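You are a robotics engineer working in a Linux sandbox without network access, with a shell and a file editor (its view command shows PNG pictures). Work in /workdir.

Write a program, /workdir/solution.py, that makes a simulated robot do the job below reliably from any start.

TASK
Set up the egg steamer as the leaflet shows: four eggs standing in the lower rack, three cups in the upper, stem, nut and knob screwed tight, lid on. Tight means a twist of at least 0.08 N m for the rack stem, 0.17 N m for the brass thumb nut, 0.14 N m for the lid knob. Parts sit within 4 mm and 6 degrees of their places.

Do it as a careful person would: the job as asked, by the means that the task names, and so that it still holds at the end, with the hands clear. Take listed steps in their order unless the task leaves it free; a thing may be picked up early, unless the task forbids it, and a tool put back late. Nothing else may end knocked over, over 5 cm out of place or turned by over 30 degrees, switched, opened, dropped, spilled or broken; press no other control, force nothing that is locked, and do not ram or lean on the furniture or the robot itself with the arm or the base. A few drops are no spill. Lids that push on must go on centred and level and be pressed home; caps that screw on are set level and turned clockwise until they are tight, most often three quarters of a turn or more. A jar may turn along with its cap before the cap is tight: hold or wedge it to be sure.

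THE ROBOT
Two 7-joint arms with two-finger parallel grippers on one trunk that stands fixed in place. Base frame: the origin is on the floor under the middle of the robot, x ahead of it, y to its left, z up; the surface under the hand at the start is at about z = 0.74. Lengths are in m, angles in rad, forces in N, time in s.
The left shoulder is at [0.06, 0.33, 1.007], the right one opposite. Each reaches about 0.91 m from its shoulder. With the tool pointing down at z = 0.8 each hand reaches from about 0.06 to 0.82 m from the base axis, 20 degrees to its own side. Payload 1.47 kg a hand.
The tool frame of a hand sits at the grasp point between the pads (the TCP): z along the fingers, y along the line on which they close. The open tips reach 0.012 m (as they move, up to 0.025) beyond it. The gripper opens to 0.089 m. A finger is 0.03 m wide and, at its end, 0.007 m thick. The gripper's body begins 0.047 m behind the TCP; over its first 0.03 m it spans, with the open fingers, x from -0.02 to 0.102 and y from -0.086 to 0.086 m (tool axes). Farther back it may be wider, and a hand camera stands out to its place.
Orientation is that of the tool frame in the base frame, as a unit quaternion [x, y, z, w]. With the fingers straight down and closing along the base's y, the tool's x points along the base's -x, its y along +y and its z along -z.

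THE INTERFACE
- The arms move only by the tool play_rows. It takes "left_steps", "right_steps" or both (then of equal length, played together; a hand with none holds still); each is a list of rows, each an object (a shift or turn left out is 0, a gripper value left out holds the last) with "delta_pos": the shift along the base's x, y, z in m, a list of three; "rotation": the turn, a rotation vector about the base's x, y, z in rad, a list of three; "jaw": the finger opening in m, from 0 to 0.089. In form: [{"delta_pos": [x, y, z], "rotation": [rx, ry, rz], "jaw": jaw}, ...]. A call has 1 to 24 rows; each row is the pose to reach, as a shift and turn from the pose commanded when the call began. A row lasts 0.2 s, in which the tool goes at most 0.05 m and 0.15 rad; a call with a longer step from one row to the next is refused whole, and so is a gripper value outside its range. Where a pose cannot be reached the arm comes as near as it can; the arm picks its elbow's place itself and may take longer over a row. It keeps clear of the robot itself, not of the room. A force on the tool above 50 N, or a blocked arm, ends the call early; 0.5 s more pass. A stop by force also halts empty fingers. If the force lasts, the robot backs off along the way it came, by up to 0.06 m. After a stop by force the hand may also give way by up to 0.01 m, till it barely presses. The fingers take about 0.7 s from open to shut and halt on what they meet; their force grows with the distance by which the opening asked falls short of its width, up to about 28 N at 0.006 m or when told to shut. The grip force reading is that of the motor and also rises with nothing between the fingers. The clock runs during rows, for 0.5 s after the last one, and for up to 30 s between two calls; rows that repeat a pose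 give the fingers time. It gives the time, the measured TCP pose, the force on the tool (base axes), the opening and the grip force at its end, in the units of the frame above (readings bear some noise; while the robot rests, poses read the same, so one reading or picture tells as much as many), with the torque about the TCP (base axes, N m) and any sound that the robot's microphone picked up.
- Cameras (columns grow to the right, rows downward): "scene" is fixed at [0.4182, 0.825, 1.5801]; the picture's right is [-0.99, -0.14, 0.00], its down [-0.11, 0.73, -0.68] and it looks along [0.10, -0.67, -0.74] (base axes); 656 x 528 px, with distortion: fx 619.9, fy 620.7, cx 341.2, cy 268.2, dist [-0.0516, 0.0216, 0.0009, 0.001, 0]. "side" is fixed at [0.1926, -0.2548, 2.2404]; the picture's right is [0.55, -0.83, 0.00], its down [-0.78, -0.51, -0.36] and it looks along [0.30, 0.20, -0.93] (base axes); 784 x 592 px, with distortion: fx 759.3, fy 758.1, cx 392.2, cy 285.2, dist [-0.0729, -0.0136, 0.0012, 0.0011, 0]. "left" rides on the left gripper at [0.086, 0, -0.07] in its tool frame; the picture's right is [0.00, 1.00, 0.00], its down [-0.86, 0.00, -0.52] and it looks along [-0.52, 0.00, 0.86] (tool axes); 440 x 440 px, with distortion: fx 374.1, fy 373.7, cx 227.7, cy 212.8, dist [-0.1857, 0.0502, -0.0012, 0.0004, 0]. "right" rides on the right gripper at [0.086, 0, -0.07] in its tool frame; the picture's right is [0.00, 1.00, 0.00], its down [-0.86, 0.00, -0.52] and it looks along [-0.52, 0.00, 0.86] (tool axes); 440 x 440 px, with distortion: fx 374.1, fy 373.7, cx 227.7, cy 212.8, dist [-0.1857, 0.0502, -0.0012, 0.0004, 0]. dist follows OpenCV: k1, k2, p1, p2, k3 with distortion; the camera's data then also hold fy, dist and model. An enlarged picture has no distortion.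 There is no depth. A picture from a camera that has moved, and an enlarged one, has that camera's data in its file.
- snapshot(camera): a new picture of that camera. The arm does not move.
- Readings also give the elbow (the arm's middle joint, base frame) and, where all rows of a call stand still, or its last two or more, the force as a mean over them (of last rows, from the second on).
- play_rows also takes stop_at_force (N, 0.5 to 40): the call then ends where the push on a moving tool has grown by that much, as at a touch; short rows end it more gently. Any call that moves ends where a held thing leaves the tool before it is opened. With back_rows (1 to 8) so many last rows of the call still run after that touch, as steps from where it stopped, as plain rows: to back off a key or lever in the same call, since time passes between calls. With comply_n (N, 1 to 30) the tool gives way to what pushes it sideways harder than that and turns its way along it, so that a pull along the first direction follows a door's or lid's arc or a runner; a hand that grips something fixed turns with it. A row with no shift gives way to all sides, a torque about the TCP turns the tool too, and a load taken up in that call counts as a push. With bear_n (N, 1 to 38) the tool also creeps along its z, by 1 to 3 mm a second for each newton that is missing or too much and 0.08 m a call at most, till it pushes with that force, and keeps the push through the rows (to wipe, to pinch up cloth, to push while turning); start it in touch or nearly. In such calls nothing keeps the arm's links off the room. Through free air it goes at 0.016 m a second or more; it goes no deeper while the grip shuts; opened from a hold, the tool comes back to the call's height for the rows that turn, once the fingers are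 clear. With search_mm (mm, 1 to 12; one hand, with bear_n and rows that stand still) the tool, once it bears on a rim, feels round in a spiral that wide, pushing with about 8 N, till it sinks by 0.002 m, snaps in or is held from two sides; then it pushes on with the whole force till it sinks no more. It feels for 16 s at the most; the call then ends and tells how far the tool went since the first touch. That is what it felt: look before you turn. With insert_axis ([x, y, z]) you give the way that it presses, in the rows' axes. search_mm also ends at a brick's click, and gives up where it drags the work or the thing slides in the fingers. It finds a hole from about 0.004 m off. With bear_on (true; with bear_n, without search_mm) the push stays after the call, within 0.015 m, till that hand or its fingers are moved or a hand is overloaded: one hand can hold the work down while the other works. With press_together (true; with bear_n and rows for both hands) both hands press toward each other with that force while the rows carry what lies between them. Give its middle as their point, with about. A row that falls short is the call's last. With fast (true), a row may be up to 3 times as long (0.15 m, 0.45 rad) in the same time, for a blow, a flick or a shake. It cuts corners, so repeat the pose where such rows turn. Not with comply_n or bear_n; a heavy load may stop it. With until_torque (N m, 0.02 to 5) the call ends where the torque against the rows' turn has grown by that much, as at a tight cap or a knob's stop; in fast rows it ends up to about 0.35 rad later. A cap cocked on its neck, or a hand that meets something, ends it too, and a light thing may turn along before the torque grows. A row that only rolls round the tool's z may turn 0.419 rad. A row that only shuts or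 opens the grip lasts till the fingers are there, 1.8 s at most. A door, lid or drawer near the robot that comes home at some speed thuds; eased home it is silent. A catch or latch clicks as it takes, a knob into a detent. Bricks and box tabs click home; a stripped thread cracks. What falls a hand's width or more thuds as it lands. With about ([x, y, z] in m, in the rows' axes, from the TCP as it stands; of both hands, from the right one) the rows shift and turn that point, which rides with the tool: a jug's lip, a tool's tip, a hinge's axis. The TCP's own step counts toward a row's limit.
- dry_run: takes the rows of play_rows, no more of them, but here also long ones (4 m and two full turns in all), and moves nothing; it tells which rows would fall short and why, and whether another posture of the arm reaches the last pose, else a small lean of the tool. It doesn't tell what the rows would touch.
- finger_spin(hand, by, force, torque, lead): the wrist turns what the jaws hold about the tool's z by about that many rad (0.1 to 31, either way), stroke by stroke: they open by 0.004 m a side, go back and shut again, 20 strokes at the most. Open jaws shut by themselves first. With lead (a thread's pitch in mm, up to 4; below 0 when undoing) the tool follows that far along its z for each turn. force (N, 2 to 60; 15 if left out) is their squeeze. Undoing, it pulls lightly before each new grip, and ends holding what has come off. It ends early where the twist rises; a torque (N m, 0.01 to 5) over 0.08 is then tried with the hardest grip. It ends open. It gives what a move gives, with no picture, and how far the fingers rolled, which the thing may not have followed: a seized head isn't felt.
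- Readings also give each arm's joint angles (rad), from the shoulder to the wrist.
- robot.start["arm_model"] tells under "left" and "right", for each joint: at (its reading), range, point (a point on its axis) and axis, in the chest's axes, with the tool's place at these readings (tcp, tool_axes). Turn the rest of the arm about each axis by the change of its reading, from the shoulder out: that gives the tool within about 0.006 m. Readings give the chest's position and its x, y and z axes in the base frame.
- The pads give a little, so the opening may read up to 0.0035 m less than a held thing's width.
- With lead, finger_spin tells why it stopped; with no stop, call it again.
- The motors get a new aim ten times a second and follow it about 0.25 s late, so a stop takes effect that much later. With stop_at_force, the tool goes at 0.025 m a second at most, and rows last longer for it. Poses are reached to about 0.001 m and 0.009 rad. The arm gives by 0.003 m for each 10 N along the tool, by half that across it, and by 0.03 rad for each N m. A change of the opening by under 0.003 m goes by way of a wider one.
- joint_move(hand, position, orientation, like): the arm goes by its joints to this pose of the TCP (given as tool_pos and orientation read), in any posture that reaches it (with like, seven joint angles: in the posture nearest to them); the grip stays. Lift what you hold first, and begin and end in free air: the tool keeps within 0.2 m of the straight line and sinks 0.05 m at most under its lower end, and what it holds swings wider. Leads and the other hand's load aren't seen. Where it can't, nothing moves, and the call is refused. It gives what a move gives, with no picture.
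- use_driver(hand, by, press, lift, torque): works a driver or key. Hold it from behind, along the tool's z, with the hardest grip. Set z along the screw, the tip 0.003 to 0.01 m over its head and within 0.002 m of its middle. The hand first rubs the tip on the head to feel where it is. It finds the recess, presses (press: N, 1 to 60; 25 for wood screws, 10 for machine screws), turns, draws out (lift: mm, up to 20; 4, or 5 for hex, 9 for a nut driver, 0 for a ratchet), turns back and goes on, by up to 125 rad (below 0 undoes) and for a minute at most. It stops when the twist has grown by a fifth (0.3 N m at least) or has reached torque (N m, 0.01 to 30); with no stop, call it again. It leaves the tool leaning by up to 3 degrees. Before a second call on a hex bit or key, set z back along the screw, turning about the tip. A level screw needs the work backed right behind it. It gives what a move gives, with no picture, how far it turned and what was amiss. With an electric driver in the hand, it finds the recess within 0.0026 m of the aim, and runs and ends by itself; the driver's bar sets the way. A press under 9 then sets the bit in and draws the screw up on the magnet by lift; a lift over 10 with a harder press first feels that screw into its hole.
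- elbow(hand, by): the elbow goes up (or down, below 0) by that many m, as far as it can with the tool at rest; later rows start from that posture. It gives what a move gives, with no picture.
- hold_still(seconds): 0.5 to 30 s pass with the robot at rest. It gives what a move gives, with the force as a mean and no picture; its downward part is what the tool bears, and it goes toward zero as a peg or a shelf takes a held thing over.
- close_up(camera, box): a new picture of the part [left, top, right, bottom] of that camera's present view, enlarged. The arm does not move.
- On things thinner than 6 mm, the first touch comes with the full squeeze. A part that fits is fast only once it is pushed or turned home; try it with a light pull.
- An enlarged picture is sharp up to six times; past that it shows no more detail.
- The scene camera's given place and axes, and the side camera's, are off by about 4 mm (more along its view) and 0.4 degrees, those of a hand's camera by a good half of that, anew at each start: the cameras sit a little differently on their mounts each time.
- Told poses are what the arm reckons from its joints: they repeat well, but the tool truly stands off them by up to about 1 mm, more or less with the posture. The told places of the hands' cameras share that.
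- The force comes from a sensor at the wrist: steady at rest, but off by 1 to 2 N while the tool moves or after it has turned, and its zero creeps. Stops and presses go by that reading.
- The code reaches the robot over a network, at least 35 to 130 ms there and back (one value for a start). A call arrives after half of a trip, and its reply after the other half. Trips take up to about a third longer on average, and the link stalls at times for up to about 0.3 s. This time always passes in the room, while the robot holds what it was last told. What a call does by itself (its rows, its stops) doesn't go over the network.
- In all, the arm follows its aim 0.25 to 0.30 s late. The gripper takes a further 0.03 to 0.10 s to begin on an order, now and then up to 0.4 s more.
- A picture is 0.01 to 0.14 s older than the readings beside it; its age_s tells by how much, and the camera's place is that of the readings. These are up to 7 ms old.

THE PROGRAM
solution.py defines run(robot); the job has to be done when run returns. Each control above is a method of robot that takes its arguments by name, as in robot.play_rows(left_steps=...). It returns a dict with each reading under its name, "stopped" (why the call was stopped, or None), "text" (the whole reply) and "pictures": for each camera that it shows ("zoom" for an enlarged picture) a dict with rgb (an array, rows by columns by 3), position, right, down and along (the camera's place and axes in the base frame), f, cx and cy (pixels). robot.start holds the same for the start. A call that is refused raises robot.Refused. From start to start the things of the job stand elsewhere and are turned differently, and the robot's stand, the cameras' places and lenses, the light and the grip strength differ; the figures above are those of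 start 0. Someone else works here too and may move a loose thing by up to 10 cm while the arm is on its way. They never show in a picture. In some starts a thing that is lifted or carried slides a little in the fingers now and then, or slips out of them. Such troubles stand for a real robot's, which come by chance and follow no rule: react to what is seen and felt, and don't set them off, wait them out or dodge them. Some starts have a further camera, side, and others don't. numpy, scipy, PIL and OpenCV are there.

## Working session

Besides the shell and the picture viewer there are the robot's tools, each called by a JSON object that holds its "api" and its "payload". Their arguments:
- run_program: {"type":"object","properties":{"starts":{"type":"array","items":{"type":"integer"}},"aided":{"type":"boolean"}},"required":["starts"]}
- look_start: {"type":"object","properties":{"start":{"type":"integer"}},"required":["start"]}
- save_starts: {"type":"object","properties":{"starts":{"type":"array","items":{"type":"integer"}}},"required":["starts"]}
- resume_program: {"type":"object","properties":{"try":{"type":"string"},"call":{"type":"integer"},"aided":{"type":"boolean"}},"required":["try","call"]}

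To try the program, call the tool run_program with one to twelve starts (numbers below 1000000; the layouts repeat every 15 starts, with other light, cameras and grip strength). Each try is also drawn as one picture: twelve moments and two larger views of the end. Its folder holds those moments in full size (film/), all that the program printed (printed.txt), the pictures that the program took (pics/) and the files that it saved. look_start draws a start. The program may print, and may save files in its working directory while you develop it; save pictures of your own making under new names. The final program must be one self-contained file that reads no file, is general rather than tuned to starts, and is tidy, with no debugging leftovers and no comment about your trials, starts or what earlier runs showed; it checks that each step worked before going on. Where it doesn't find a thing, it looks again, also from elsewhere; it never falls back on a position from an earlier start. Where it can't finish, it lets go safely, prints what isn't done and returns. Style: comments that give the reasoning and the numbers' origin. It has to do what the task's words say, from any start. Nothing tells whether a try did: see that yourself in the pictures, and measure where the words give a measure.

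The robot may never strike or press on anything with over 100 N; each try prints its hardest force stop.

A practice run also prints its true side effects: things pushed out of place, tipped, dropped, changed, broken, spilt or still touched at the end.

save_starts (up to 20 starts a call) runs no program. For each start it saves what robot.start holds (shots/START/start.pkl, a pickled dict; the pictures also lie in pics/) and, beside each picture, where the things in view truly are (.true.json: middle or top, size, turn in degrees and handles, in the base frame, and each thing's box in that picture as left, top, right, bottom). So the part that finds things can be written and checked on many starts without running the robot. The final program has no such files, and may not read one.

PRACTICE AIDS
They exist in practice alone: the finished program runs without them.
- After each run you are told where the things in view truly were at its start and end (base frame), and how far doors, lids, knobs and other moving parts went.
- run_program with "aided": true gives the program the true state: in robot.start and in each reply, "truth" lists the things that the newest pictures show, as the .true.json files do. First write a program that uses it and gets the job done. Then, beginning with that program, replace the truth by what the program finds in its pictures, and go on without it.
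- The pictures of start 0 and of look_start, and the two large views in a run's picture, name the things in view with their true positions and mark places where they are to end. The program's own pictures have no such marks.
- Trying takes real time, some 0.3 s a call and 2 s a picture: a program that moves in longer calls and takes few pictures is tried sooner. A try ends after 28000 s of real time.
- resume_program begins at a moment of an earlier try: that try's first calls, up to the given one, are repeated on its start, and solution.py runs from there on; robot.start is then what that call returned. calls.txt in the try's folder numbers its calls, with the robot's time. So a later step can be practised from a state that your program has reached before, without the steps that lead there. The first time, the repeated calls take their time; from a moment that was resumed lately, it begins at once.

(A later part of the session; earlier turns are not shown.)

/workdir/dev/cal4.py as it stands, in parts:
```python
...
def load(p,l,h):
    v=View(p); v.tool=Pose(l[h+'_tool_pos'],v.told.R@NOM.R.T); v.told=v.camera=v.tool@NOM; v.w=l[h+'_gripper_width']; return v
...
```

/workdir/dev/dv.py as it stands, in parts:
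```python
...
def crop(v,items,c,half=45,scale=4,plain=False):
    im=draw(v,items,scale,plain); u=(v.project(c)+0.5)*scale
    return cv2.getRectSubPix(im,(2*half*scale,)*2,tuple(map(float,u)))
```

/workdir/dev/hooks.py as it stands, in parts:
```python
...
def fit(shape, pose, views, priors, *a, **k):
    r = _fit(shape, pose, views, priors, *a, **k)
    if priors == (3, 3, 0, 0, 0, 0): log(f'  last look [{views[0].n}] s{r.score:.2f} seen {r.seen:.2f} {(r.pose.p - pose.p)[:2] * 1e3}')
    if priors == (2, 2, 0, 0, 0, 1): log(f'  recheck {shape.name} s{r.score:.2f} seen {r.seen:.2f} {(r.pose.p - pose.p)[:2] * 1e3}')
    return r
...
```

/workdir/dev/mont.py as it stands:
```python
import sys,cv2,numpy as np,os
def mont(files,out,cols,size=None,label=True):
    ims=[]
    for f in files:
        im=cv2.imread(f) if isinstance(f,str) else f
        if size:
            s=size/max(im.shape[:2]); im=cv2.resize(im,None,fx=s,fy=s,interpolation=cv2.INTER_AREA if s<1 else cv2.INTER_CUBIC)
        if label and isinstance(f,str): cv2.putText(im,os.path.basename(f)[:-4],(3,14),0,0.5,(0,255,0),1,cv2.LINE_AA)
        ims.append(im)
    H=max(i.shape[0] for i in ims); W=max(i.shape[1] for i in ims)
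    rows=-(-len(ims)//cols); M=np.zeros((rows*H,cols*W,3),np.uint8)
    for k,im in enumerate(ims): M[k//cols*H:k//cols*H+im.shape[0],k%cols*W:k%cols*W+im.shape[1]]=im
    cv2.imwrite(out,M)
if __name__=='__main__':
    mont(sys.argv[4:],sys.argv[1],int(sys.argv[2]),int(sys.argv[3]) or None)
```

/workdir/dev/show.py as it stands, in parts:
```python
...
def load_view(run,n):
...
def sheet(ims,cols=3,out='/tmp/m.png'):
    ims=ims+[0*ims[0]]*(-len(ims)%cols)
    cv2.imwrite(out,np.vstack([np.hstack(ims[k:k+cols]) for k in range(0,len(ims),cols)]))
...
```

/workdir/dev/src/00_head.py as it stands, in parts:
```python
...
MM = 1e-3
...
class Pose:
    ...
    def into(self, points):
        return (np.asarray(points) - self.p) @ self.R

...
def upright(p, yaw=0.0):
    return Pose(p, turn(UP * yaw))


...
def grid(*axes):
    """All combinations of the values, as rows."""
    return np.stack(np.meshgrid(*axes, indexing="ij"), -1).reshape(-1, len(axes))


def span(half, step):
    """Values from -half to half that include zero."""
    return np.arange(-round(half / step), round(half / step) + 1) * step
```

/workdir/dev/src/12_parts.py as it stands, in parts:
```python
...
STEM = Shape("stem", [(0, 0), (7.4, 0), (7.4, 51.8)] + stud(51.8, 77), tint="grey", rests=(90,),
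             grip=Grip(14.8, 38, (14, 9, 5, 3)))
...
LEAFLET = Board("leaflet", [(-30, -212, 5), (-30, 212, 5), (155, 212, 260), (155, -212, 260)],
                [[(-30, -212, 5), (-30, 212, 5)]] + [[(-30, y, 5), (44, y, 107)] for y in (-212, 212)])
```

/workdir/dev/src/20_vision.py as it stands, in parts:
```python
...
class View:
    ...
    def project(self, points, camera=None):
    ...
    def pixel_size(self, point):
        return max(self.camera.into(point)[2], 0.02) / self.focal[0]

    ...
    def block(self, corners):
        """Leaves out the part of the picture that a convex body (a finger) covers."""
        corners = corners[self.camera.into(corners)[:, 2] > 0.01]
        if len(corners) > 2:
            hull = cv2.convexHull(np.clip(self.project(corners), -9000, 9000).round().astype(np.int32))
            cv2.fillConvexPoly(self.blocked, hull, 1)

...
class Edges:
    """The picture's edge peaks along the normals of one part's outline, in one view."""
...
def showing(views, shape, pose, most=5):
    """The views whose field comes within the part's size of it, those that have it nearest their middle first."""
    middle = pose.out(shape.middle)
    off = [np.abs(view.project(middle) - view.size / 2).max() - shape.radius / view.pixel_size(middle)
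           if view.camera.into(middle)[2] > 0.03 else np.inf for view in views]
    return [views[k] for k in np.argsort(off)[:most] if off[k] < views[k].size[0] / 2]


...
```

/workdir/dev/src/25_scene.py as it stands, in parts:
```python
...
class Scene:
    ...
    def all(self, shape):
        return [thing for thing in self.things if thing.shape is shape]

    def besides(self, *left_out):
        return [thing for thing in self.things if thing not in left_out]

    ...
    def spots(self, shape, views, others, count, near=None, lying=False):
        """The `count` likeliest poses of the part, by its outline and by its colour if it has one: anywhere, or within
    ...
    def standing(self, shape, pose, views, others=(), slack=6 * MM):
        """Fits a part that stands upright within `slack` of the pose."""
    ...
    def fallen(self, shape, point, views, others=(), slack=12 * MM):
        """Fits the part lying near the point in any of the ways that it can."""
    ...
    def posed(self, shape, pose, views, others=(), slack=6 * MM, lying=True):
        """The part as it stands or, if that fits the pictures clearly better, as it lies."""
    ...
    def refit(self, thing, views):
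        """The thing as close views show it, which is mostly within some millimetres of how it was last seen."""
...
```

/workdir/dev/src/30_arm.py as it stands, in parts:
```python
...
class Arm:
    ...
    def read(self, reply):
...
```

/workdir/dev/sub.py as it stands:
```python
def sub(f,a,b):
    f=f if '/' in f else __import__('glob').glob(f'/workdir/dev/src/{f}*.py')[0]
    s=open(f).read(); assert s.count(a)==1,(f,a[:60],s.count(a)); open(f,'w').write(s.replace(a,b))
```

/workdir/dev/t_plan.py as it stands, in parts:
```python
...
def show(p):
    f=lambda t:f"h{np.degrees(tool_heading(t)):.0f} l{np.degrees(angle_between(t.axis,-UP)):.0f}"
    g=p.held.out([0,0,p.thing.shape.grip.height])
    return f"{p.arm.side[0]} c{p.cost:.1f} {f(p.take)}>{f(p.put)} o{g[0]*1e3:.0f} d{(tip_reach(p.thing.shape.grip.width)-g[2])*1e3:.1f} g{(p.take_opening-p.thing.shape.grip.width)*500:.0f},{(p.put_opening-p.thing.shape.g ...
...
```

```bash
cd /workdir; cat dev/hooks.py; cat dev/show.py; cat dev/resume.sh; cat dev/sub.py; cat dev/t_plan.py; cat dev/build.sh; ls dev dev/snap runs
```

```text
# ---- dev hooks: logging against the truth, checkpoints, resume ----
import pickle as _pk, time as _time, traceback as _tb, io as _io, os as _os
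np.set_printoptions(precision=1, suppress=True, linewidth=200)
RESUME = None   # (folder, step)
STOP_AFTER = 99
_NAMES = {'steamer pot': POT, 'egg rack': EGG_RACK, 'steamer ring': RING, 'cup rack': CUP_RACK, 'glass steamer lid': LID,
          'brown hen egg': EGG, 'poaching cup': CUP, 'rack stem': STEM, 'brass thumb nut': NUT, 'lid knob': KNOB}
_SH = {s.name: s for s in list(NEEDED) + [TRAY, LEAFLET, EGG_HOLDER]}
class D: calls = 0; t = 0; truth = []; step = 0; pic = 0; f = None; last = None; job = None
def log(*a):
    if D.f is None: D.f = open('dev.log', 'w')
    print(f'[{D.calls} {D.t:.0f}s]', *a, file=D.f, flush=True)
class Logged:
    def __init__(s, r): s.r = r; s.start = r.start; s.Refused = r.Refused
    def __getattr__(s, name):
        def call(**k):
            try: rep = getattr(s.r, name)(**k)
            except s.r.Refused as e:
                D.calls += 1; log('REFUSED', name, str(e)[:200]); raise
            D.calls += 1; D.t = rep.get('t', D.t); D.last = rep
            if rep.get('truth') and name in ('snapshot', 'close_up'): D.truth = rep['truth']
            if name == 'hold_still': log('  settle')
            if rep.get('stopped') and 'as was asked' not in str(rep['stopped']) and 'torque grew' not in str(rep['stopped']): log('  stopped:', str(rep['stopped'])[:150])
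            if 'right_elbow' in rep and rep['right_elbow'][1] < -0.48: log('  ELBOW', np.array(rep['right_elbow']) * 1e3)
            for key in rep:
                if 'sound' in key or 'heard' in key: log('  SOUND', key, rep[key])
            return rep
        return call
class _P(_pk.Pickler):
    def persistent_id(s, o):
        if isinstance(o, (Shape, Board)): return ('shape', o.name)
        if o in (Thing, Pose, Scene) if isinstance(o, type) else False: return ('class', o.__name__)
class _U(_pk.Unpickler):
    def persistent_load(s, k): return _SH[k[1]] if k[0] == 'shape' else globals()[k[1]]
def _plain(t): return None if t is None else (t.shape.name, t.pose.p, t.pose.R, t.score)
def _thing(x): return None if x is None else Thing(_SH[x[0]], Pose(x[1], x[2]), x[3])
def err(shape, pose):
    m = pose.out(shape.middle)
    L = [t for t in D.truth if _NAMES.get(t['name']) is shape and np.linalg.norm(np.array(t['centre']) - m) < 0.03]
    s = f"at {(m * 1e3).round(1)} tilt {np.degrees(pose.tilt):.1f}"
    if not L: return s
    t = min(L, key=lambda t: np.linalg.norm(np.array(t['centre']) - m))
    y = f" dyaw {np.degrees(wrap(pose.yaw - (t['yaw'] + 90) * DEG, 2 * np.pi / shape.folds)):.1f}" if shape.folds else ''
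    return s + f"/{t['tilt']} ERR {(m - t['centre']) * 1e3}{y}"
def hook(cls, name, after=None, before=None):
    f = getattr(cls, name)
    def g(self, *a, **k):
        pre = before(self, *a, **k) if before else None
        r = f(self, *a, **k)
        if after: after(self, r, pre, *a, **k)
        return r
    setattr(cls, name, g)
def _saved(arm, view, pre):
    D.pic += 1; view.n = D.pic
    j = D.job
    _pk.dump(dict(picture=D.last['pictures'][arm.side], side=arm.side, p=arm.pose.p, R=arm.pose.R, width=arm.width,
                  mount=(arm.mount.p, arm.mount.R), wood=arm.wood, load=_plain(arm.load), truth=D.truth, call=D.calls,
                  things=[_plain(t) for t in j.scene.things]), open(f'v{D.pic:03d}.pkl', 'wb'))
hook(Arm, 'look', _saved)
def _show(p):
    f = lambda t: f"h{np.degrees(tool_heading(t)):.0f} l{np.degrees(angle_between(t.axis, -UP)):.0f}"
    gr = p.thing.shape.grip; g = p.held.out([0, 0, gr.height])
    return (f"{p.arm.side[0]} c{p.cost:.1f} {f(p.take)} > {f(p.put)} off{g[0] * 1e3:.0f} d{(tip_reach(gr.width) - g[2]) * 1e3:.1f} "
            f"gaps{(p.take_opening - gr.width) * 500:.0f},{(p.put_opening - gr.width) * 500:.0f} to {p.place.pose.p * 1e3}")
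hook(Job, 'take', lambda j, r, pre, p, **k: log(f'  took w{p.arm.width * 1e3:.1f} f{p.arm.squeeze:.0f} off{(p.arm.pose.p - p.take.p) * 1e3}'),
     lambda j, p, **k: log('  plan', _show(p)))
hook(Job, 'examine', lambda j, r, pre, arm, t, *a, **k: log(f'  examine {[v.n for v in r]} {t.shape.name} s{t.score:.2f}', err(t.shape, t.pose)))
hook(Job, 'check_hold', lambda j, r, pre, arm, v: log(f'  hold [{v.n}] moved {(arm.load.pose.out(arm.load.shape.middle) - pre.out(arm.load.shape.middle)) * 1e3} turned {np.degrees(turn_of(arm.load.pose.R @ pre.R.T))}', err(arm.load.shape, v.tool @ arm.load.pose)),
     lambda j, arm, v: arm.load.pose)
hook(Job, 'aimed', lambda j, r, pre, p: p.place.on.shape and log('  on', p.place.on.shape.name, err(p.place.on.shape, p.place.on.pose)))
hook(Arm, 'lower', lambda a, r, pre, goal, *x, **k: log(f'  lower -> {r * 1e3:.1f} xy {(a.pose.p - goal.p)[:2] * 1e3} F {a.force - pre}'), lambda a, *x, **k: a.force)
def _sat(j, r, pre, arm, t, place):
    log(f'  sits {r:.2f} off {(t.middle - place.pose.out(t.shape.middle)) * 1e3} yaw {np.degrees(wrap(t.pose.yaw - place.pose.yaw, 2 * np.pi / max(t.shape.folds, 1))) * bool(t.shape.folds):.1f}', err(t.shape, t.pose))
hook(Job, 'misfit', _sat)
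hook(Job, 'find', lambda j, r, pre, sh: pre and log('  found', sh.name, f's{r.score:.2f}', err(sh, r.pose)), lambda j, sh: sh in j.lost)
hook(Job, 'straighten', None, lambda j, *a: log('  straighten'))
hook(Job, 'set_down', None, lambda j, arm: log(f'  set_down w{arm.width * 1e3:.1f}'))
hook(Job, 'follow_pot', lambda j, r, pre: log('  follow_pot', err(POT, j.built[0].pose)))
def _str(j, r, pre, arm, *a):
    D.strokes = getattr(D, 'strokes', 0) + 1
    if r: log(f'  stroke {D.strokes} {arm.side} roll {arm.roll(arm.pose):.2f}')
hook(Job, 'stroke', _str)
hook(Job, 'drive', None, lambda *a: setattr(D, 'strokes', 0))
_fit = fit
def fit(shape, pose, views, priors, *a, **k):
    r = _fit(shape, pose, views, priors, *a, **k)
    if priors == (3, 3, 0, 0, 0, 0): log(f'  last look [{views[0].n}] s{r.score:.2f} seen {r.seen:.2f} {(r.pose.p - pose.p)[:2] * 1e3}')
    if priors == (2, 2, 0, 0, 0, 1): log(f'  recheck {shape.name} s{r.score:.2f} seen {r.seen:.2f} {(r.pose.p - pose.p)[:2] * 1e3}')
    return r
hook(Failure, '__init__', lambda s, r, pre, *a: log('FAILURE', *a))
def _tw(j, arm, *a): D.tw = []; return arm.torque[2]
hook(Arm, 'play', lambda a, r, pre, *x, **k: hasattr(D, 'tw') and D.tw.append(round(a.torque[2] * 100)))
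hook(Job, 'tighten', lambda j, r, pre, arm, sh, s, o, n: log(f'  tighten {n}N -> {r:.2f}', *D.tw), _tw)
hook(Arm, 'unfold', None, lambda a, p: D.step > 1 and log('  unfold', a.side, a.joints))
hook(Setback, '__init__', lambda s, r, pre, *a: log('SETBACK', *a))
def _save(job):
    s = job.scene
    _pk.dump(dict(things=[_plain(t) for t in s.things], built=[s.things.index(t) for t in job.built], clutter=s.clutter, known=s.known,
                  arms=[(a.mount.p, a.mount.R, a.wood, a.parked) for a in job.arms], calls=D.calls), open(f'state{D.step}.pkl', 'wb'))
def _load(job, path):
    d = _pk.load(open(path, 'rb')); s = job.scene
    s.things = [_thing(x) for x in d['things']]; s.clutter, s.known = d['clutter'], d['known']; job.built = [s.things[k] for k in d['built']]
    for a, (p, R, wood, parked) in zip(job.arms, d['arms']): a.mount, a.wood, a.parked = Pose(p, R), wood, parked
    D.calls = d['calls']
class Enough(BaseException): pass
def _step(name):
    f = getattr(Job, name)
    def g(self, *a, **k):
        if getattr(D, 'inside', False): return f(self, *a, **k)
        D.step += 1; D.job = self
        if RESUME and D.step < RESUME[1]:
            if name == 'survey': _load(self, f'{RESUME[0]}/state{RESUME[1]}.pkl'); D.k = 0
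            if name == 'screw': self.tight.append(a[0].shape)
            if name == 'bring': D.k += 1; self.built[D.k].place = a[1]; return self.built[D.k]
            return
        if D.step > STOP_AFTER: _save(self); log(f'END before step {D.step}'); raise Enough
        if name != 'survey': _save(self)
        log(f'STEP {D.step} {name}', getattr(a[0], 'name', None) or getattr(getattr(a[0], 'shape', None), 'name', '') if a else '')
        D.inside = True
        try: return f(self, *a, **k)
        finally: D.inside = False
    setattr(Job, name, g)
for _n in ('survey', 'bring', 'screw'): _step(_n)
_run = run
def run(robot):
    if RESUME:
        Arm.calibrate = lambda s, p: None
        if 'arm_model' not in robot.start:
            robot.start['arm_model'] = _pk.load(open('/workdir/shots/0/start.pkl', 'rb'))['arm_model']
        robot.start.setdefault('pictures', {})
        for s in ('left', 'right'): robot.start['pictures'].setdefault(s, None)
    try: _run(Logged(robot))
    except Enough: pass
    except Exception: log(_tb.format_exc()); print(_tb.format_exc()[-200:])
    log('DONE')
"""python3 dev/show.py run v1 v2 ... -> /tmp/m.png montage of saved looks with outlines"""
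exec(open('/workdir/dev/dv.py').read())
SH={s.name:s for s in list(NEEDED)+[TRAY,LEAFLET,EGG_HOLDER]}
def thing(x): return None if x is None else Thing(SH[x[0]],Pose(x[1],x[2]),x[3])
_arms={}
def load_view(run,n):
    d=pickle.load(open(f'/workdir/runs/{run}/v{n:03d}.pkl','rb'))
    if not _arms:
        class RB: start=pickle.load(open('/workdir/shots/0/start.pkl','rb'))
        _arms.update({s:Arm(RB,s) for s in ('left','right')})
    a=_arms[d['side']]; a.pose=Pose(d['p'],d['R']); a.width=d['width']; a.mount=Pose(*d['mount']); a.wood=d['wood']; a.load=thing(d['load'])
    class R2:
        def snapshot(camera): return {'pictures':{camera:d['picture']}}
    a.robot=R2; v=a.look(); v.d=d; v.arm=a; v.things=[thing(x) for x in d['things']]; v.load=a.load
    return v
def sheet(ims,cols=3,out='/tmp/m.png'):
    ims=ims+[0*ims[0]]*(-len(ims)%cols)
    cv2.imwrite(out,np.vstack([np.hstack(ims[k:k+cols]) for k in range(0,len(ims),cols)]))
if __name__=='__main__':
    ims=[]
    for n in sys.argv[2:]:
        v=load_view(sys.argv[1],int(n.rstrip('r')))
        items=[(t.shape,t.pose) for t in v.things if t.shape in NEEDED]+([(v.load.shape,v.tool@v.load.pose)] if v.load else [])
        im=draw(v,[] if n.endswith('r') else [i for i in items if v.camera.into(i[1].p)[2]>0.03]); cv2.putText(im,n,(5,20),0,0.7,(0,0,255),2); ims.append(im)
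    sheet(ims,min(3,len(ims)))
#!/bin/bash
# usage: dev/resume.sh runfolder step [stop_after] [extra dev file]  -> builds solution.py, prints the call number
cd /workdir
sed "s#^RESUME = None#RESUME = ('/workdir/runs/$1', $2)#; s#^STOP_AFTER = 99#STOP_AFTER = ${3:-99}#" dev/hooks.py > /tmp/hooks_r.py
dev/build.sh $4 /tmp/hooks_r.py
python3 -c "import pickle;print('call',pickle.load(open('/workdir/runs/$1/state$2.pkl','rb'))['calls'])"
def sub(f,a,b):
    f=f if '/' in f else __import__('glob').glob(f'/workdir/dev/src/{f}*.py')[0]
    s=open(f).read(); assert s.count(a)==1,(f,a[:60],s.count(a)); open(f,'w').write(s.replace(a,b))
exec(open('/workdir/dev/dv.py').read())
def show(p):
    f=lambda t:f"h{np.degrees(tool_heading(t)):.0f} l{np.degrees(angle_between(t.axis,-UP)):.0f}"
    g=p.held.out([0,0,p.thing.shape.grip.height])
    return f"{p.arm.side[0]} c{p.cost:.1f} {f(p.take)}>{f(p.put)} o{g[0]*1e3:.0f} d{(tip_reach(p.thing.shape.grip.width)-g[2])*1e3:.1f} g{(p.take_opening-p.thing.shape.grip.width)*500:.0f},{(p.put_opening-p.thing.shape.grip.width)*500:.0f}".replace(' g10,10','').replace('o-0','o0').replace(' o0','')+(f" t{np.degrees(p.aim.tilt):.0f}" if p.aim.tilt>0.02 else '')
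_rel=Scene.relief
def _r(s,w=(),c=1.0,**k):
    s.cl=k.get('clutter',c); return _rel(s,w,s.cl)
Scene.relief=_r
for n in map(int,sys.argv[1:]):
    arms,V,T=load_survey(n); J=object.__new__(Job); J.scene=S=scene_of(n); J.arms=list(arms.values()); J.lost={}
    pot=S.all(POT)[0]; pot.pose=upright(pot.pose.p,wrap(pot.pose.yaw,np.pi)); J.built=[pot]; out=[]
    def bring(sh,place):
        t=J.find(sh); s=f"{sh.name} {t.middle[:2]}"+(f" tilt{np.degrees(t.pose.tilt):.0f}" if t.pose.tilt>.1 else '')+':'; worst=0
        for k in range(4):
            try: p=J.choose(t,place,k>0)
            except Setback: s+=' NONE'; worst=99; break
            s+=' '+show(p)+(f' cl{S.cl}' if S.cl<1 else '')+' |'; t.pose=p.aim; worst=max(worst,p.cost+9*(S.cl<1))
            if p.place is place: break
        if worst>6: out.append(s)
        t.pose=place.pose; t.place=place; J.built.append(t); return t
    J.bring=bring; J.screw=lambda *a:None
    if n==24:
        S.all(STEM)[0].pose=upright(np.array([t for t in T if t['name']=='rack stem'][0]['centre'])-STEM.middle)
    J.assemble(); print(n,'\n   '.join(out),flush=True)
#!/bin/bash
# usage: dev/build.sh [extra dev files...]   (no extras = final program)
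cd /workdir
python3 - "$@" <<'P'
import sys,glob
parts=[open(f).read().strip('\n') for f in sorted(glob.glob('dev/src/*.py'))+sys.argv[1:]]
open('solution.py','w').write('\n\n\n'.join(parts)+'\n')
compile(open('solution.py').read(),'solution.py','exec')
P
wc -l solution.py
dev:
base0.py
build.sh
cal0.py
cal1.py
cal2.py
cal3.py
cal4.py
cal5.py
det.sh
dv.py
ends.py
hooks.py
measure.py
mont.py
resume.sh
show.py
snap
src
sub.py
t_det.py
t_elbow.py
t_plan.py
t_screw.py
t_survey.py
t_x.py

dev/snap:
src_020
src_022

runs:
002_start0
003_start0
004_start0
005_start0
006_start0
007_start0
007_start15
008_start0
009_start16
009_start17
009_start18
009_start19
009_start20
009_start21
009_start22
009_start23
010_start24
010_start25
010_start26
010_start27
010_start28
010_start29
010_start30
011_start0
011_start16
012_start0
013_start0
014_start0
015_start16
015_start31
016_start0
017_start16
017_start31
018_start0
018_start16
018_start17
018_start20
019_start17
020_start0
020_start16
020_start18
020_start19
020_start20
020_start21
021_start21
022_start22
022_start23
022_start24
022_start25
022_start26
022_start27
022_start28
022_start29
022_start30
022_start32
```

```bash
cd /workdir; for s in 22 23 32; do echo == $s; grep -A14 'STEP 10' runs/022_start$s/dev.log | cut -c1-170; done; cat dev/dv.py
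```

```text
== 22
[242 474s] STEP 10 bring cup rack
[251 496s]   follow_pot at [619.6  29.3 766. ] tilt 0.0/0 ERR [-0.4 -0.7  0. ] dyaw -0.3
[251 496s] SETBACK the stem isn't where it was
[259 513s]   follow_pot at [619.6  29.3 766. ] tilt 0.0/0 ERR [-0.4 -0.7  0. ] dyaw -0.3
[259 513s] SETBACK the stem isn't where it was
[267 530s]   follow_pot at [619.6  29.3 766. ] tilt 0.0/0 ERR [-0.4 -0.7  0. ] dyaw -0.3
[267 530s] SETBACK the stem isn't where it was
[275 548s]   follow_pot at [619.6  29.3 766. ] tilt 0.0/0 ERR [-0.4 -0.7  0. ] dyaw -0.3
[275 548s] SETBACK the stem isn't where it was
[283 566s]   follow_pot at [618.9  31.9 766. ] tilt 0.0/0 ERR [-1.1  1.9 -0. ] dyaw -0.6
[283 566s] SETBACK the stem isn't where it was
[291 584s]   follow_pot at [618.9  32.1 766. ] tilt 0.0/0 ERR [-1.1  2.1 -0. ] dyaw -0.9
[291 584s] SETBACK the stem isn't where it was
[299 601s]   follow_pot at [618.7  31.9 766. ] tilt 0.0/0 ERR [-1.3  1.9 -0. ] dyaw -0.7
[299 601s] SETBACK the stem isn't where it was
== 23
[241 465s] STEP 10 bring cup rack
[250 487s]   follow_pot at [649.   30.6 766. ] tilt 0.0/0 ERR [-1.   0.6  0. ] dyaw -0.1
[250 487s] SETBACK the stem isn't where it was
[258 505s]   follow_pot at [649.   30.6 766. ] tilt 0.0/0 ERR [-1.   0.6  0. ] dyaw -0.1
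[258 505s] SETBACK the stem isn't where it was
[266 523s]   follow_pot at [649.   30.6 766. ] tilt 0.0/0 ERR [-1.   0.6  0. ] dyaw -0.1
[266 523s] SETBACK the stem isn't where it was
[274 541s]   follow_pot at [649.   30.6 766. ] tilt 0.0/0 ERR [-1.   0.6  0. ] dyaw -0.1
[274 541s] SETBACK the stem isn't where it was
[282 559s]   follow_pot at [649.   30.6 766. ] tilt 0.0/0 ERR [-1.   0.6  0. ] dyaw -0.1
[282 559s] SETBACK the stem isn't where it was
[290 578s]   follow_pot at [649.   30.6 766. ] tilt 0.0/0 ERR [-1.   0.6  0. ] dyaw -0.1
[290 578s] SETBACK the stem isn't where it was
[298 596s]   follow_pot at [649.   30.6 766. ] tilt 0.0/0 ERR [-1.   0.6  0. ] dyaw -0.1
[298 596s] SETBACK the stem isn't where it was
== 32
[236 470s] STEP 10 bring cup rack
[239 480s]   examine [58] stem s0.57 at [629.6 -27.5 823.7] tilt 0.0/0 ERR [ 0.6  0.5 -0.3]
[242 484s]   examine [59] cup rack s0.82 at [724.  193.5 752. ] tilt 0.0/0 ERR [0.  1.5 0. ] dyaw 0.2
[242 484s]   plan l c0.8 h-30 l0 > h-28 l0 off0 d6.0 gaps10,10 to [629.6 -27.5 837. ]
[244 486s]   last look [60] s0.68 seen 0.83 [-0.3 -0.2]
[246 489s]   took w17.7 f27 off[ 0.1 -0.5  0.7]
[249 494s]   hold [61] moved [-0.1  0.5 -0. ] turned [ 0.3  0.2 -0. ] at [629.4 -27.3 904.3] tilt 0.7/1 ERR [0.4 0.7 0.3] dyaw 0.4
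[249 494s]   recheck stem s0.00 seen 0.00 [0. 0.]
[249 494s]   on stem at [629.6 -27.5 823.7] tilt 0.0/0 ERR [ 0.6  0.5 -0.3]
[251 501s]   lower -> 0.1 xy [ 0.  -0.4] F [ 1.1 -0.5  1.9]
[255 505s]   examine [62] cup rack s0.78 at [629.7 -27.6 845. ] tilt 0.1/0 ERR [0.7 1.4 0. ] dyaw 0.4
[255 505s]   recheck stem s0.16 seen 0.26 [-0.1  0.7]
[255 505s]   sits 0.74 off [ 0.1 -0.1 -0.3] yaw 4.4 at [629.7 -27.6 844.7] tilt 0.1/0 ERR [ 0.7  1.4 -0.3] dyaw 0.4
[264 528s]   follow_pot at [628.7 -27.9 766. ] tilt 0.0/0 ERR [-0.3  0.1 -0. ] dyaw -0.2
[264 528s] SETBACK the stem isn't where it was
import sys,glob,pickle,os,json,time
sys.path.insert(0,'/workdir/dev')
from mont import mont
for _f in sorted(glob.glob('/workdir/dev/src/*.py')): exec(compile(open(_f).read(),_f,'exec'))
np.set_printoptions(precision=2,suppress=True,linewidth=170)
def draw(view,items,scale=1,plain=False):
    im=cv2.resize(view.rgb[:,:,::-1],None,fx=scale,fy=scale,interpolation=cv2.INTER_CUBIC)
    for sh,pose in items:
        o=view.outline(sh,pose,5.0,plain)
        for u in o[1][view.sees(pose.out(o[0]))]:
            u=(u+0.5)*scale-0.5
            cv2.circle(im,(int(u[0]*16),int(u[1]*16)),10,(0,255,0),-1,cv2.LINE_AA,4)
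    return im
def load_survey(n):
    d=pickle.load(open(glob.glob(f'/workdir/runs/0[01][90]_start{n}/survey.pkl')[0],'rb'))
    class RB: start=d['start']
    arms={s:Arm(RB,s) for s in ('left','right')}
    for s,a in arms.items(): a.calibrate(d['start']['pictures'][s])
    views=[];T={}
    for t,s,p,a,tr in d['views']:
        A=arms[s]; A.pose=Pose(a['p'],a['R']); A.width=a['w']; v=A.view_of(p); v.tag=t; views.append(v)
        if not v.blocked.any(): v.blocked[265:,:115]=1; v.blocked[265:,335:]=1
        for x in tr:
            if not any(y['name']==x['name'] and np.linalg.norm(np.subtract(y['centre'],x['centre']))<0.004 for y in T.values()): T[len(T)]=x
    return arms,views,list(T.values())
def rect(v,z,x0,x1,y0,y1,res=0.001):
    Y,X=np.meshgrid(np.arange(y1,y0,-res),np.arange(x1,x0,-res)); P=np.dstack([X,Y,X*0+z]); px=v.project(P)
    return v.sample(v.rgb,px)[:,:,::-1]*v.shows(px)[...,None]
def tri(views,pix):
    A=np.zeros((3,3));b=np.zeros(3)
    for v,p in zip(views,pix):
        r=v.rays([p])[0]; M=np.eye(3)-np.outer(r,r); A+=M; b+=M@v.camera.p
    return np.linalg.solve(A,b)
NAMES={'steamer pot':POT,'egg rack':EGG_RACK,'steamer ring':RING,'cup rack':CUP_RACK,'glass steamer lid':LID,'brown hen egg':EGG,'poaching cup':CUP,'rack stem':STEM,'brass thumb nut':NUT,'lid knob':KNOB}
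def tpose(t):
    sh=NAMES[t['name']]; return upright(np.array(t['centre'])-UP*sh.height/2,(t['yaw']+90)*DEG)
def scene_of(n):
    L,c,k=pickle.load(open(f'/tmp/scene{n}.pkl','rb')); S=Scene(); S.clutter=c; S.known=k
    by={s.name:s for s in list(NEEDED)+[TRAY,LEAFLET,EGG_HOLDER]}
    S.things=[Thing(by[a],Pose(p,R),s) for a,p,R,s in L]; return S
def crop(v,items,c,half=45,scale=4,plain=False):
    im=draw(v,items,scale,plain); u=(v.project(c)+0.5)*scale
    return cv2.getRectSubPix(im,(2*half*scale,)*2,tuple(map(float,u)))
```

```bash
cd /workdir; for s in 25 29; do echo == $s; grep -A22 'STEP 3' runs/022_start$s/dev.log | cut -c1-170; done
```

```text
== 25
[41 91s] STEP 3 bring stem
[45 104s]   ELBOW [ 226.  -523.9 1161. ]
[47 105s] SETBACK the stem isn't where it was
[51 110s]   found stem s0.59 at [ 768.4 -399.4  782.5] tilt 0.0/0 ERR [-0.6  0.6  0.5]
[53 116s]   examine [22] stem s0.56 at [ 768.3 -399.7  782.5] tilt 0.0/0 ERR [-0.7  0.3  0.5]
[53 116s]   plan r c1.0 h0 l7 > h28 l7 off-0 d14.0 gaps10,10 to [657.9 -17.7 784.9]
[55 119s]   settle
[57 121s]   last look [23] s0.58 seen 1.00 [0.  0.1]
[59 126s]   took w14.8 f25 off[-0.2 -0.3  0.3]
[61 129s]   stopped: stopped in row 7 (right hand): the held thing left the tool; the commanded pose is now the measured one
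[61 129s] SETBACK stopped in row 7 (right hand): the held thing left the tool; the commanded pose is now the measured one
[61 129s]   set_down w0.0
[63 133s]   settle
[67 135s]   found stem s0.50 at [ 608.3 -252.8  751.4] tilt 84.3
[67 135s] SETBACK no hold for the stem
[67 135s] SETBACK no hold for the stem
[67 135s] SETBACK no hold for the stem
[67 135s] SETBACK no hold for the stem
[67 135s] SETBACK no hold for the stem
[67 135s] SETBACK no hold for the stem
[67 135s] FAILURE the stem can't be brought to its place
[68 169s] DONE
== 29
[43 89s] STEP 3 bring stem
[47 101s]   ELBOW [ 230.1 -519.1 1162.1]
[49 103s]   examine [18, 19] stem s0.52 at [ 774.5 -403.6  782.5] tilt 0.0/0 ERR [-0.5  1.4  0.5]
[49 103s]   plan r c1.2 h0 l7 > h31 l8 off-0 d14.0 gaps10,10 to [655.7 -29.8 785.4]
[52 107s]   last look [20] s0.54 seen 1.00 [ 0.4 -0.4]
[54 112s]   took w14.7 f24 off[-0.5 -0.6 -1.1]
[57 116s]   hold [21] moved [-0.8  0.7 17.8] turned [-0.1 10.4 -0. ] at [658.1 -28.6 853.5] tilt 9.9/10 ERR [-2.9 -0.6 13.5]
[57 116s]   recheck egg rack s0.07 seen 0.78 [-0.4 -1.1]
[57 116s]   on egg rack at [655.8 -29.8 770.4] tilt 0.4
[59 119s]   lower -> 17.9 xy [ 0.6 -0.2] F [ 2.1  0.4 -0.8]
[59 119s] SETBACK the stem has slipped
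[59 119s]   set_down w5.3
[63 123s]   found stem s0.47 at [ 602.8 -124.6  747.2] tilt 91.8
[63 123s] SETBACK no hold for the stem
[63 123s] SETBACK no hold for the stem
[63 123s] SETBACK no hold for the stem
[63 123s] SETBACK no hold for the stem
[63 123s] SETBACK no hold for the stem
[63 123s] SETBACK no hold for the stem
[63 123s] SETBACK no hold for the stem
[63 123s] FAILURE the stem can't be brought to its place
[64 158s] DONE
```

```bash
cd /workdir; ls runs/022_start22/ | head -80 | tr '\n' ' '; python3 - <<'E'
import pickle,glob
for s in (22,23):
    for f in sorted(glob.glob(f'/workdir/runs/022_start{s}/v0[56]*.pkl')):
        d=pickle.load(open(f,'rb')); print(s,f[-7:-4],d['call'],end=' | ')
    print()
E
```

```text
calls.txt dev.log film film.png pics printed.txt solution.py state10.pkl state2.pkl state3.pkl state4.pkl state5.pkl state6.pkl state7.pkl state8.pkl state9.pkl v001.pkl v002.pkl v003.pkl v004.pkl v005.pkl v006.pkl v007.pkl v008.pkl v009.pkl v010.pkl v011.pkl v012.pkl v013.pkl v014.pkl v015.pkl v016.pkl v017.pkl v018.pkl v019.pkl v020.pkl v021.pkl v022.pkl v023.pkl v024.pkl v025.pkl v026.pkl v027.pkl v028.pkl v029.pkl v030.pkl v031.pkl v032.pkl v033.pkl v034.pkl v035.pkl v036.pkl v037.pkl v038.pkl v039.pkl v040.pkl v041.pkl v042.pkl v043.pkl v044.pkl v045.pkl v046.pkl v047.pkl v048.pkl v049.pkl v050.pkl v051.pkl v052.pkl v053.pkl v054.pkl v055.pkl v056.pkl v057.pkl v058.pkl v059.pkl v060.pkl v061.pkl v062.pkl v063.pkl v064.pkl 22 050 229 | 22 051 231 | 22 052 236 | 22 053 242 | 22 054 245 | 22 055 247 | 22 056 249 | 22 057 251 | 22 058 253 | 22 059 255 | 22 060 257 | 22 061 259 | 22 062 261 | 22 063 263 | 22 064 265 | 22 065 267 | 22 066 269 | 22 067 271 | 22 068 273 | 22 069 275 | 
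23 050 212 | 23 051 218 | 23 052 221 | 23 053 226 | 23 054 228 | 23 055 230 | 23 056 235 | 23 057 241 | 23 058 244 | 23 059 246 | 23 060 248 | 23 061 250 | 23 062 252 | 23 063 254 | 23 064 256 | 23 065 258 | 23 066 260 | 23 067 262 | 23 068 264 | 23 069 266 | 
```

```bash
cd /workdir; python3 dev/show.py 022_start22 53r 54r 55r 53 54 55
```

```text
(no output)
```

View /tmp/m.png

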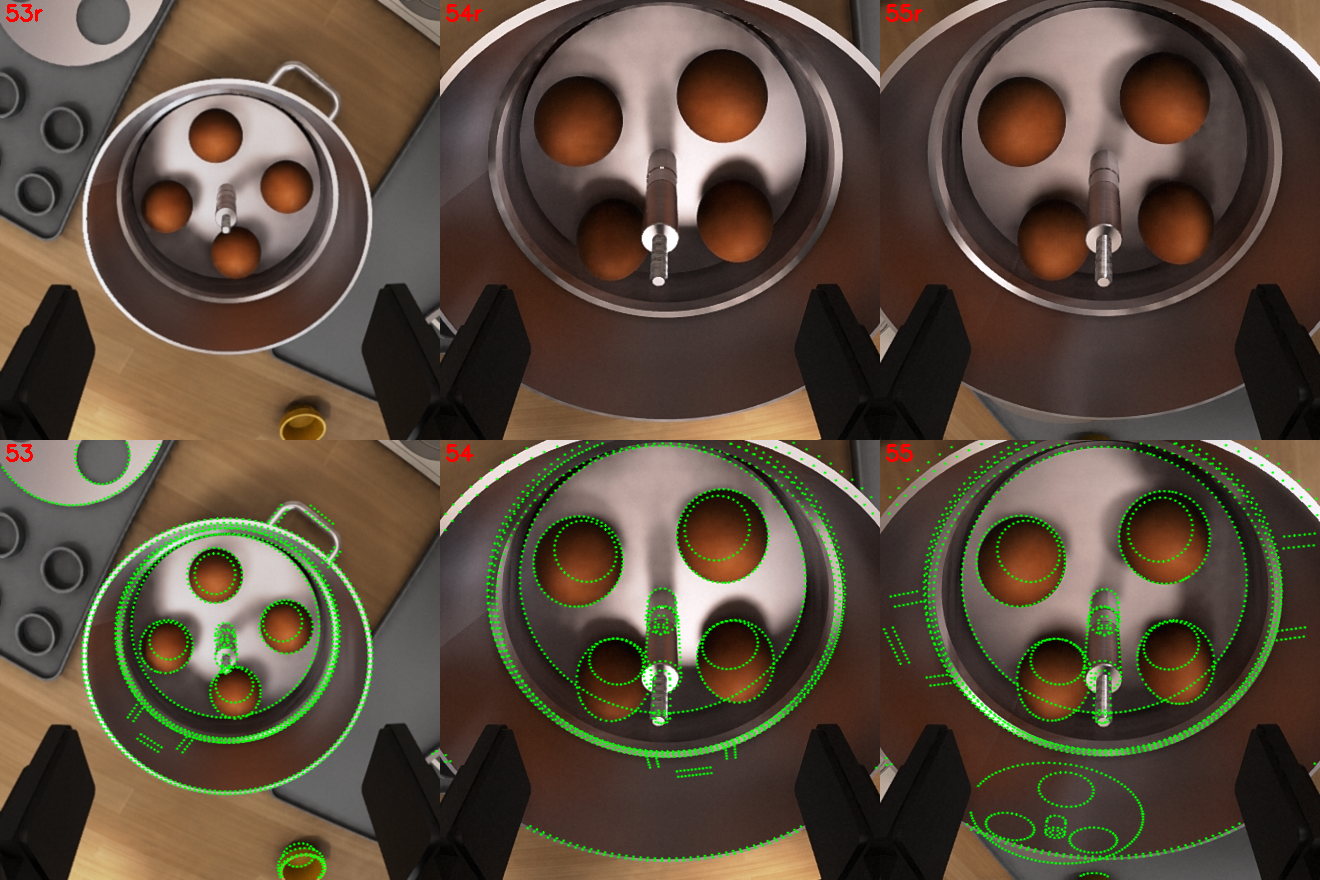

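```bash
cd /workdir; cat > /tmp/t1.py <<'E'
__name__='x'
exec(open('/workdir/dev/show.py').read())
import re
for run in sorted(os.listdir('runs')):
    if not run.startswith('022'): continue
    out=[]
    for f in sorted(glob.glob(f'runs/{run}/v*.pkl'))[12:70]:
        n=int(f[-7:-4]); d=pickle.load(open(f,'rb'))
        T=[t for t in d['truth'] if t['name']=='rack stem']
        if not T or d['load']: continue
        v=load_view(run,n); t=T[0]; c=np.array(t['centre'])
        if t['tilt']>5 or np.linalg.norm(v.project(c)-v.centre)>25 or v.camera.into(c)[2]>0.2: continue
        oth=[x for x in v.things if x.shape is not STEM]
        pose=upright(c-STEM.middle)
        STEM.tint='grey'; a=fit(STEM,pose,[v],(2,2,0,0,0,0),oth); STEM.tint=None; b=fit(STEM,pose,[v],(2,2,0,0,0,0),oth)
        out.append(f"{n}:{'P' if c[2]>.8 else 'T'}{a.score:.2f}/{b.score:.2f}")
    print(run,*out[:7])
E
python3 /tmp/t1.py
```

```text
022_start22 18:T0.53/0.53 19:T0.50/0.50 20:T0.60/0.60 22:P0.63/0.63 54:P0.37/0.61 55:P0.45/0.56 58:P0.36/0.59
022_start23 18:T0.40/0.40 19:T0.44/0.44 20:T0.53/0.53 22:P0.56/0.56 58:P0.36/0.61 59:P0.37/0.60 62:P0.35/0.60
022_start24 18:T0.61/0.61 19:T0.64/0.64 21:P0.63/0.63 57:P0.62/0.62
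022_start25 18:T0.51/0.51 19:T0.49/0.49 22:T0.57/0.57 23:T0.58/0.58
022_start26 18:T0.51/0.51 19:T0.49/0.49 20:T0.57/0.57 22:P0.64/0.64 57:P0.38/0.55 58:P0.44/0.58
022_start27 18:T0.55/0.55 19:T0.55/0.55 20:T0.56/0.56 22:P0.60/0.60 57:P0.40/0.61 58:P0.41/0.62
022_start28 18:T0.54/0.54 19:T0.60/0.60 20:T0.60/0.60 22:P0.59/0.59 59:P0.39/0.61 60:P0.48/0.59
022_start29 18:T0.55/0.55 19:T0.52/0.52 20:T0.56/0.56
022_start30 18:T0.59/0.59 19:T0.58/0.58 21:P0.65/0.65 67:P0.60/0.61
022_start32 18:T0.55/0.55 19:T0.50/0.50 22:T0.55/0.55 23:T0.49/0.49 24:T0.60/0.60 26:P0.65/0.65 58:P0.56/0.63
```

```bash
cd /workdir; python3 dev/show.py 022_start25 18 19 20 23r 24r 25r
```

```text
(no output)
```

View /tmp/m.png

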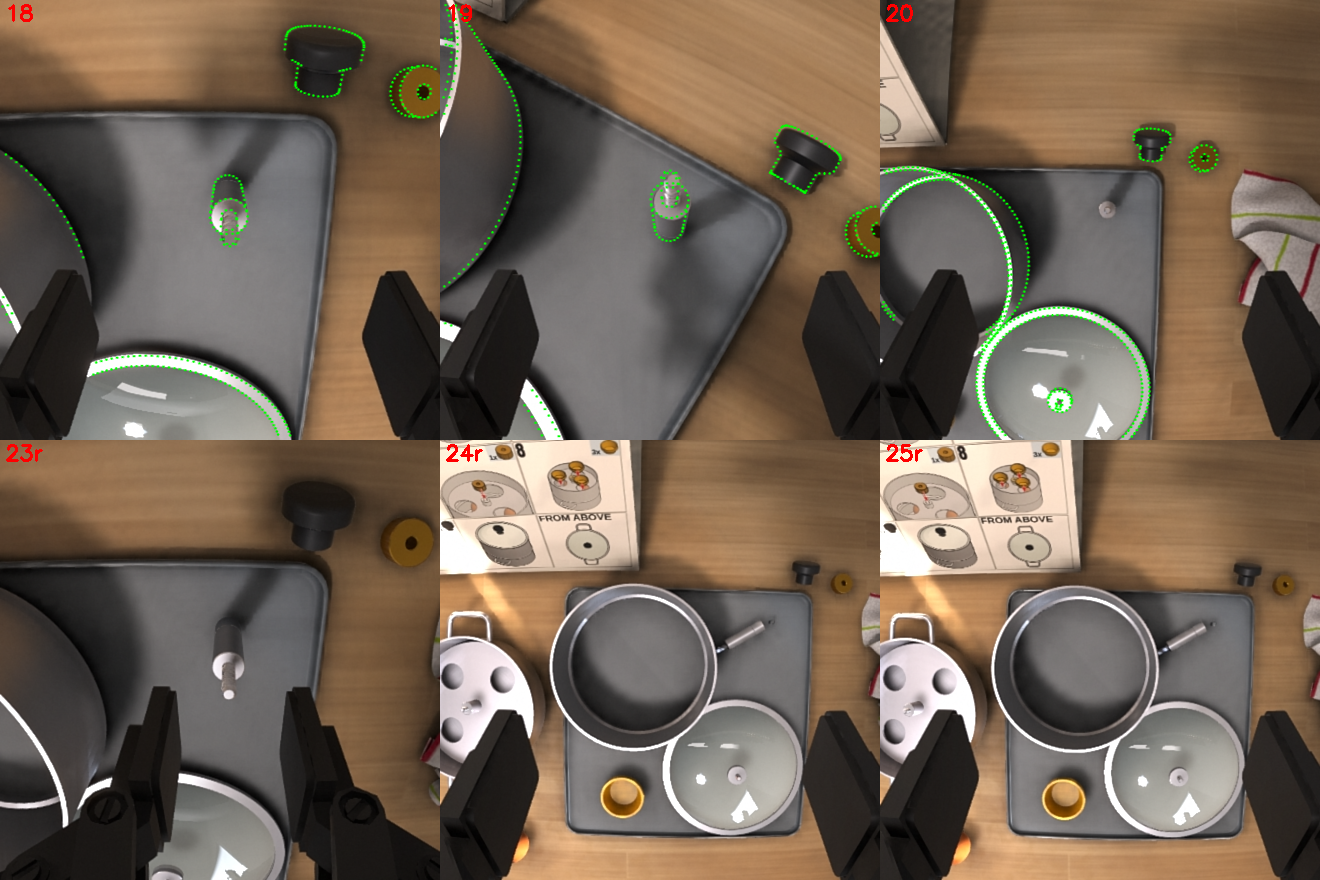

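```bash
cd /workdir; cat > /tmp/t2.py <<'E'
__name__='x'
exec(open('/workdir/dev/show.py').read())
def scene_from(run,v,step):
    d=pickle.load(open(f'/workdir/runs/{run}/state{step}.pkl','rb')); S=Scene(); S.things=v.things; S.clutter=d['clutter']; S.known=d['known']; return S
for run,ns in (('022_start25',(18,19)),('022_start32',(18,19)),('022_start23',(18,19))):
    V=[load_view(run,n) for n in ns]; S=scene_from(run,V[0],3); t=S.all(STEM)[0]
    tr=[x for x in V[0].d['truth'] if x['name']=='rack stem'][0]
    print(run,t.middle*1e3,tr['centre'],t.score)
    for vs in (V[:1],V):
        f=S.refit(t,vs); print('  ',f.middle*1e3,np.degrees(f.pose.tilt),f.score,f.seen)
        f=S.standing(STEM,t.pose,vs,S.besides(t)); print('   st',f.middle*1e3,np.degrees(f.pose.tilt),f.score,f.seen)
E
python3 /tmp/t2.py; grep -A6 'STEP 3' runs/022_start32/dev.log | cut -c1-150
```

```text
022_start25 [ 768.03 -399.39  782.5 ] [0.769, -0.4, 0.782] 0.352912770803199
   [ 768.07 -399.62  782.5 ] 0.0 0.5055058825008937 1.0
   st [ 768.07 -399.62  782.5 ] 0.0 0.5055058825008937 1.0
   [ 768.2  -399.95  782.5 ] 0.0 0.35955033866148883 2.0
   st [ 768.2  -399.95  782.5 ] 0.0 0.35955033866148883 2.0
022_start32 [ 774.4  -404.78  782.5 ] [0.775, -0.405, 0.782] 0.3658612679749606
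   [ 774.86 -404.62  782.5 ] 0.0 0.5397487304249836 1.0
   st [ 774.86 -404.62  782.5 ] 0.0 0.5397487304249836 1.0
   [ 775.   -404.96  782.5 ] 0.0 0.3860897003983259 2.0
   st [ 775.   -404.96  782.5 ] 0.0 0.3860897003983259 2.0
022_start23 [ 773.42 -353.44  782.5 ] [0.775, -0.355, 0.782] 0.35382037597830635
   [ 774.67 -354.14  782.5 ] 0.0 0.40049443832086223 1.0
   st [ 774.67 -354.14  782.5 ] 0.0 0.40049443832086223 1.0
   [ 774.8  -354.19  782.5 ] 0.0 0.4359792557069838 2.0
   st [ 774.8  -354.19  782.5 ] 0.0 0.4359792557069838 2.0
[41 89s] STEP 3 bring stem
[45 102s]   ELBOW [ 231.  -517.8 1162. ]
[47 104s] SETBACK the stem isn't where it was
[51 108s]   found stem s0.81 at [ 774.7 -404.7  782.5] tilt 0.0/0 ERR [-0.3  0.3  0.5]
[55 117s]   examine [22, 23] stem s0.49 at [ 774.9 -404.8  782.5] tilt 0.0/0 ERR [-0.1  0.2  0.5]
[55 117s]   plan r c1.2 h0 l7 > h30 l7 off-0 d14.0 gaps10,10 to [630.3 -27.8 785.1]
[58 121s]   last look [24] s0.60 seen 1.00 [-0.   0.2]
```

```bash
cd /workdir; cp -r dev/src /tmp/src_before; python3 - <<'E'
import sys; sys.path.insert(0,'dev')
from sub import sub
sub('20','''    """The share of the outline that lies on edges, lessened where the colour inside is wrong. Each view counts by how
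    much of the outline it shows, and a tenth of an outline is added as unsupported, so that a scrap proves little."""
    support = seen = 0.0
    for view in showing(views, shape, pose):
        edges = Edges(view, shape, pose, 2, plain, others)
        if edges.count:
            share = edges.support(np.zeros(edges.count)).mean()
            if shape.tint:
''','''    """The share of the outline that lies on edges, lessened where the colour inside is wrong. Each view counts by how
    much of the outline it shows, and a tenth of an outline is added as unsupported, so that a scrap proves little.
    Views from different sides disagree by up to a millimetre, so each may be shifted that far."""
    support = seen = 0.0
    for view in showing(views, shape, pose):
        slack = 0.7 * MM / view.pixel_size(pose.out(shape.middle)) * (len(views) > 1)
        edges = Edges(view, shape, pose, 2 + slack, plain, others)
        if edges.count:
            share = edges.support(slack * grid(*[span(1, 0.5)] * 2) @ edges.normals.T).mean(1).max()
            if shape.tint and shape is not STEM:  # which takes on the colour of the eggs that it mirrors
''')
E
python3 /tmp/t2.py
cat > /tmp/t3.py <<'E'
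__name__='x'
exec(open('/workdir/dev/show.py').read())
def scene_from(run,v,step):
    d=pickle.load(open(f'/workdir/runs/{run}/state{step}.pkl','rb')); S=Scene(); S.things=v.things; S.clutter=d['clutter']; S.known=d['known']; return S
run='022_start25'; V=[load_view(run,n) for n in (24,25)]; S=scene_from(run,V[0],3)
print([t for t in V[0].d['truth'] if t['name']=='rack stem'])
for lf in S.all(LEAFLET):
    for v in V: v.block(lf.pose.out(LEAFLET.corners))
t0=time.time(); P=S.spots(STEM,V,S.things,10,np.array([.76,-.39,.8]),True); print(time.time()-t0)
for p in P:
    t=S.posed(STEM,p,V,S.things); print(p.out(STEM.middle)*1e3,round(np.degrees(p.tilt)),'->',t.middle*1e3,round(np.degrees(t.pose.tilt)),round(t.score,2))
print(time.time()-t0)
t=S.fallen(STEM,np.array([.745,-.353,.75]),V,S.things); print(t.middle*1e3,np.degrees(t.pose.tilt),t.score)
sheet([crop(V[0],[(STEM,t.pose)],t.middle,60,4),crop(V[0],[],t.middle,60,4)],2)
E
python3 /tmp/t3.py
```

```text
022_start25 [ 768.03 -399.39  782.5 ] [0.769, -0.4, 0.782] 0.352912770803199
   [ 768.07 -399.62  782.5 ] 0.0 0.5055058825008937 1.0
   st [ 768.07 -399.62  782.5 ] 0.0 0.5055058825008937 1.0
   [ 768.2  -399.95  782.5 ] 0.0 0.48322818479437374 2.0
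   st [ 768.2  -399.95  782.5 ] 0.0 0.48322818479437374 2.0
022_start32 [ 774.4  -404.78  782.5 ] [0.775, -0.405, 0.782] 0.3658612679749606
   [ 774.86 -404.62  782.5 ] 0.0 0.5397487304249836 1.0
   st [ 774.86 -404.62  782.5 ] 0.0 0.5397487304249836 1.0
   [ 775.   -404.96  782.5 ] 0.0 0.5172715086346368 2.0
   st [ 775.   -404.96  782.5 ] 0.0 0.5172715086346368 2.0
022_start23 [ 773.42 -353.44  782.5 ] [0.775, -0.355, 0.782] 0.35382037597830635
   [ 774.67 -354.14  782.5 ] 0.0 0.40049863971879324 1.0
   st [ 774.67 -354.14  782.5 ] 0.0 0.40049863971879324 1.0
   [ 774.8  -354.19  782.5 ] 0.0 0.4359918107892456 2.0
   st [ 774.8  -354.19  782.5 ] 0.0 0.4359918107892456 2.0
[{'name': 'rack stem', 'centre': [0.745, -0.353, 0.752], 'size': [0.015, 0.015, 0.077], 'yaw': -150.0, 'tilt': 90, 'foot_top_z': [0.741, 0.762]}]
0.7538764476776123
[ 670.  -362.5  751.4] 90 -> [ 670.31 -366.42  782.5 ] 0 0.16
[ 657.5 -397.5  782.5] 0 -> [ 655.75 -398.52  782.5 ] 0 0.26
[ 757.5 -367.5  782.5] 0 -> [ 754.59 -360.43  750.9 ] 92 0.38
[ 790.  -280.   751.4] 90 -> [ 781.03 -289.53  751.5 ] 89 0.37
[ 637.5 -285.   751.4] 90 -> [ 632.15 -274.12  751.57] 91 0.45
[ 602.5 -265.   782.5] 0 -> [ 606.92 -252.19  751.32] 85 0.52
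[ 625.  -267.5  751.4] 90 -> [ 618.12 -264.31  751.25] 94 0.25
[ 765.  -305.   751.4] 90 -> [ 753.43 -310.89  751.14] 85 0.31
[ 617.5 -240.   751.4] 90 -> [ 612.09 -227.95  751.29] 85 0.24
[ 675.  -315.   751.4] 90 -> [ 663.55 -306.18  751.32] 91 0.47
2.322533130645752
[ 749.36 -350.78  751.27] 96.4400172287543 0.46573835490608045
```

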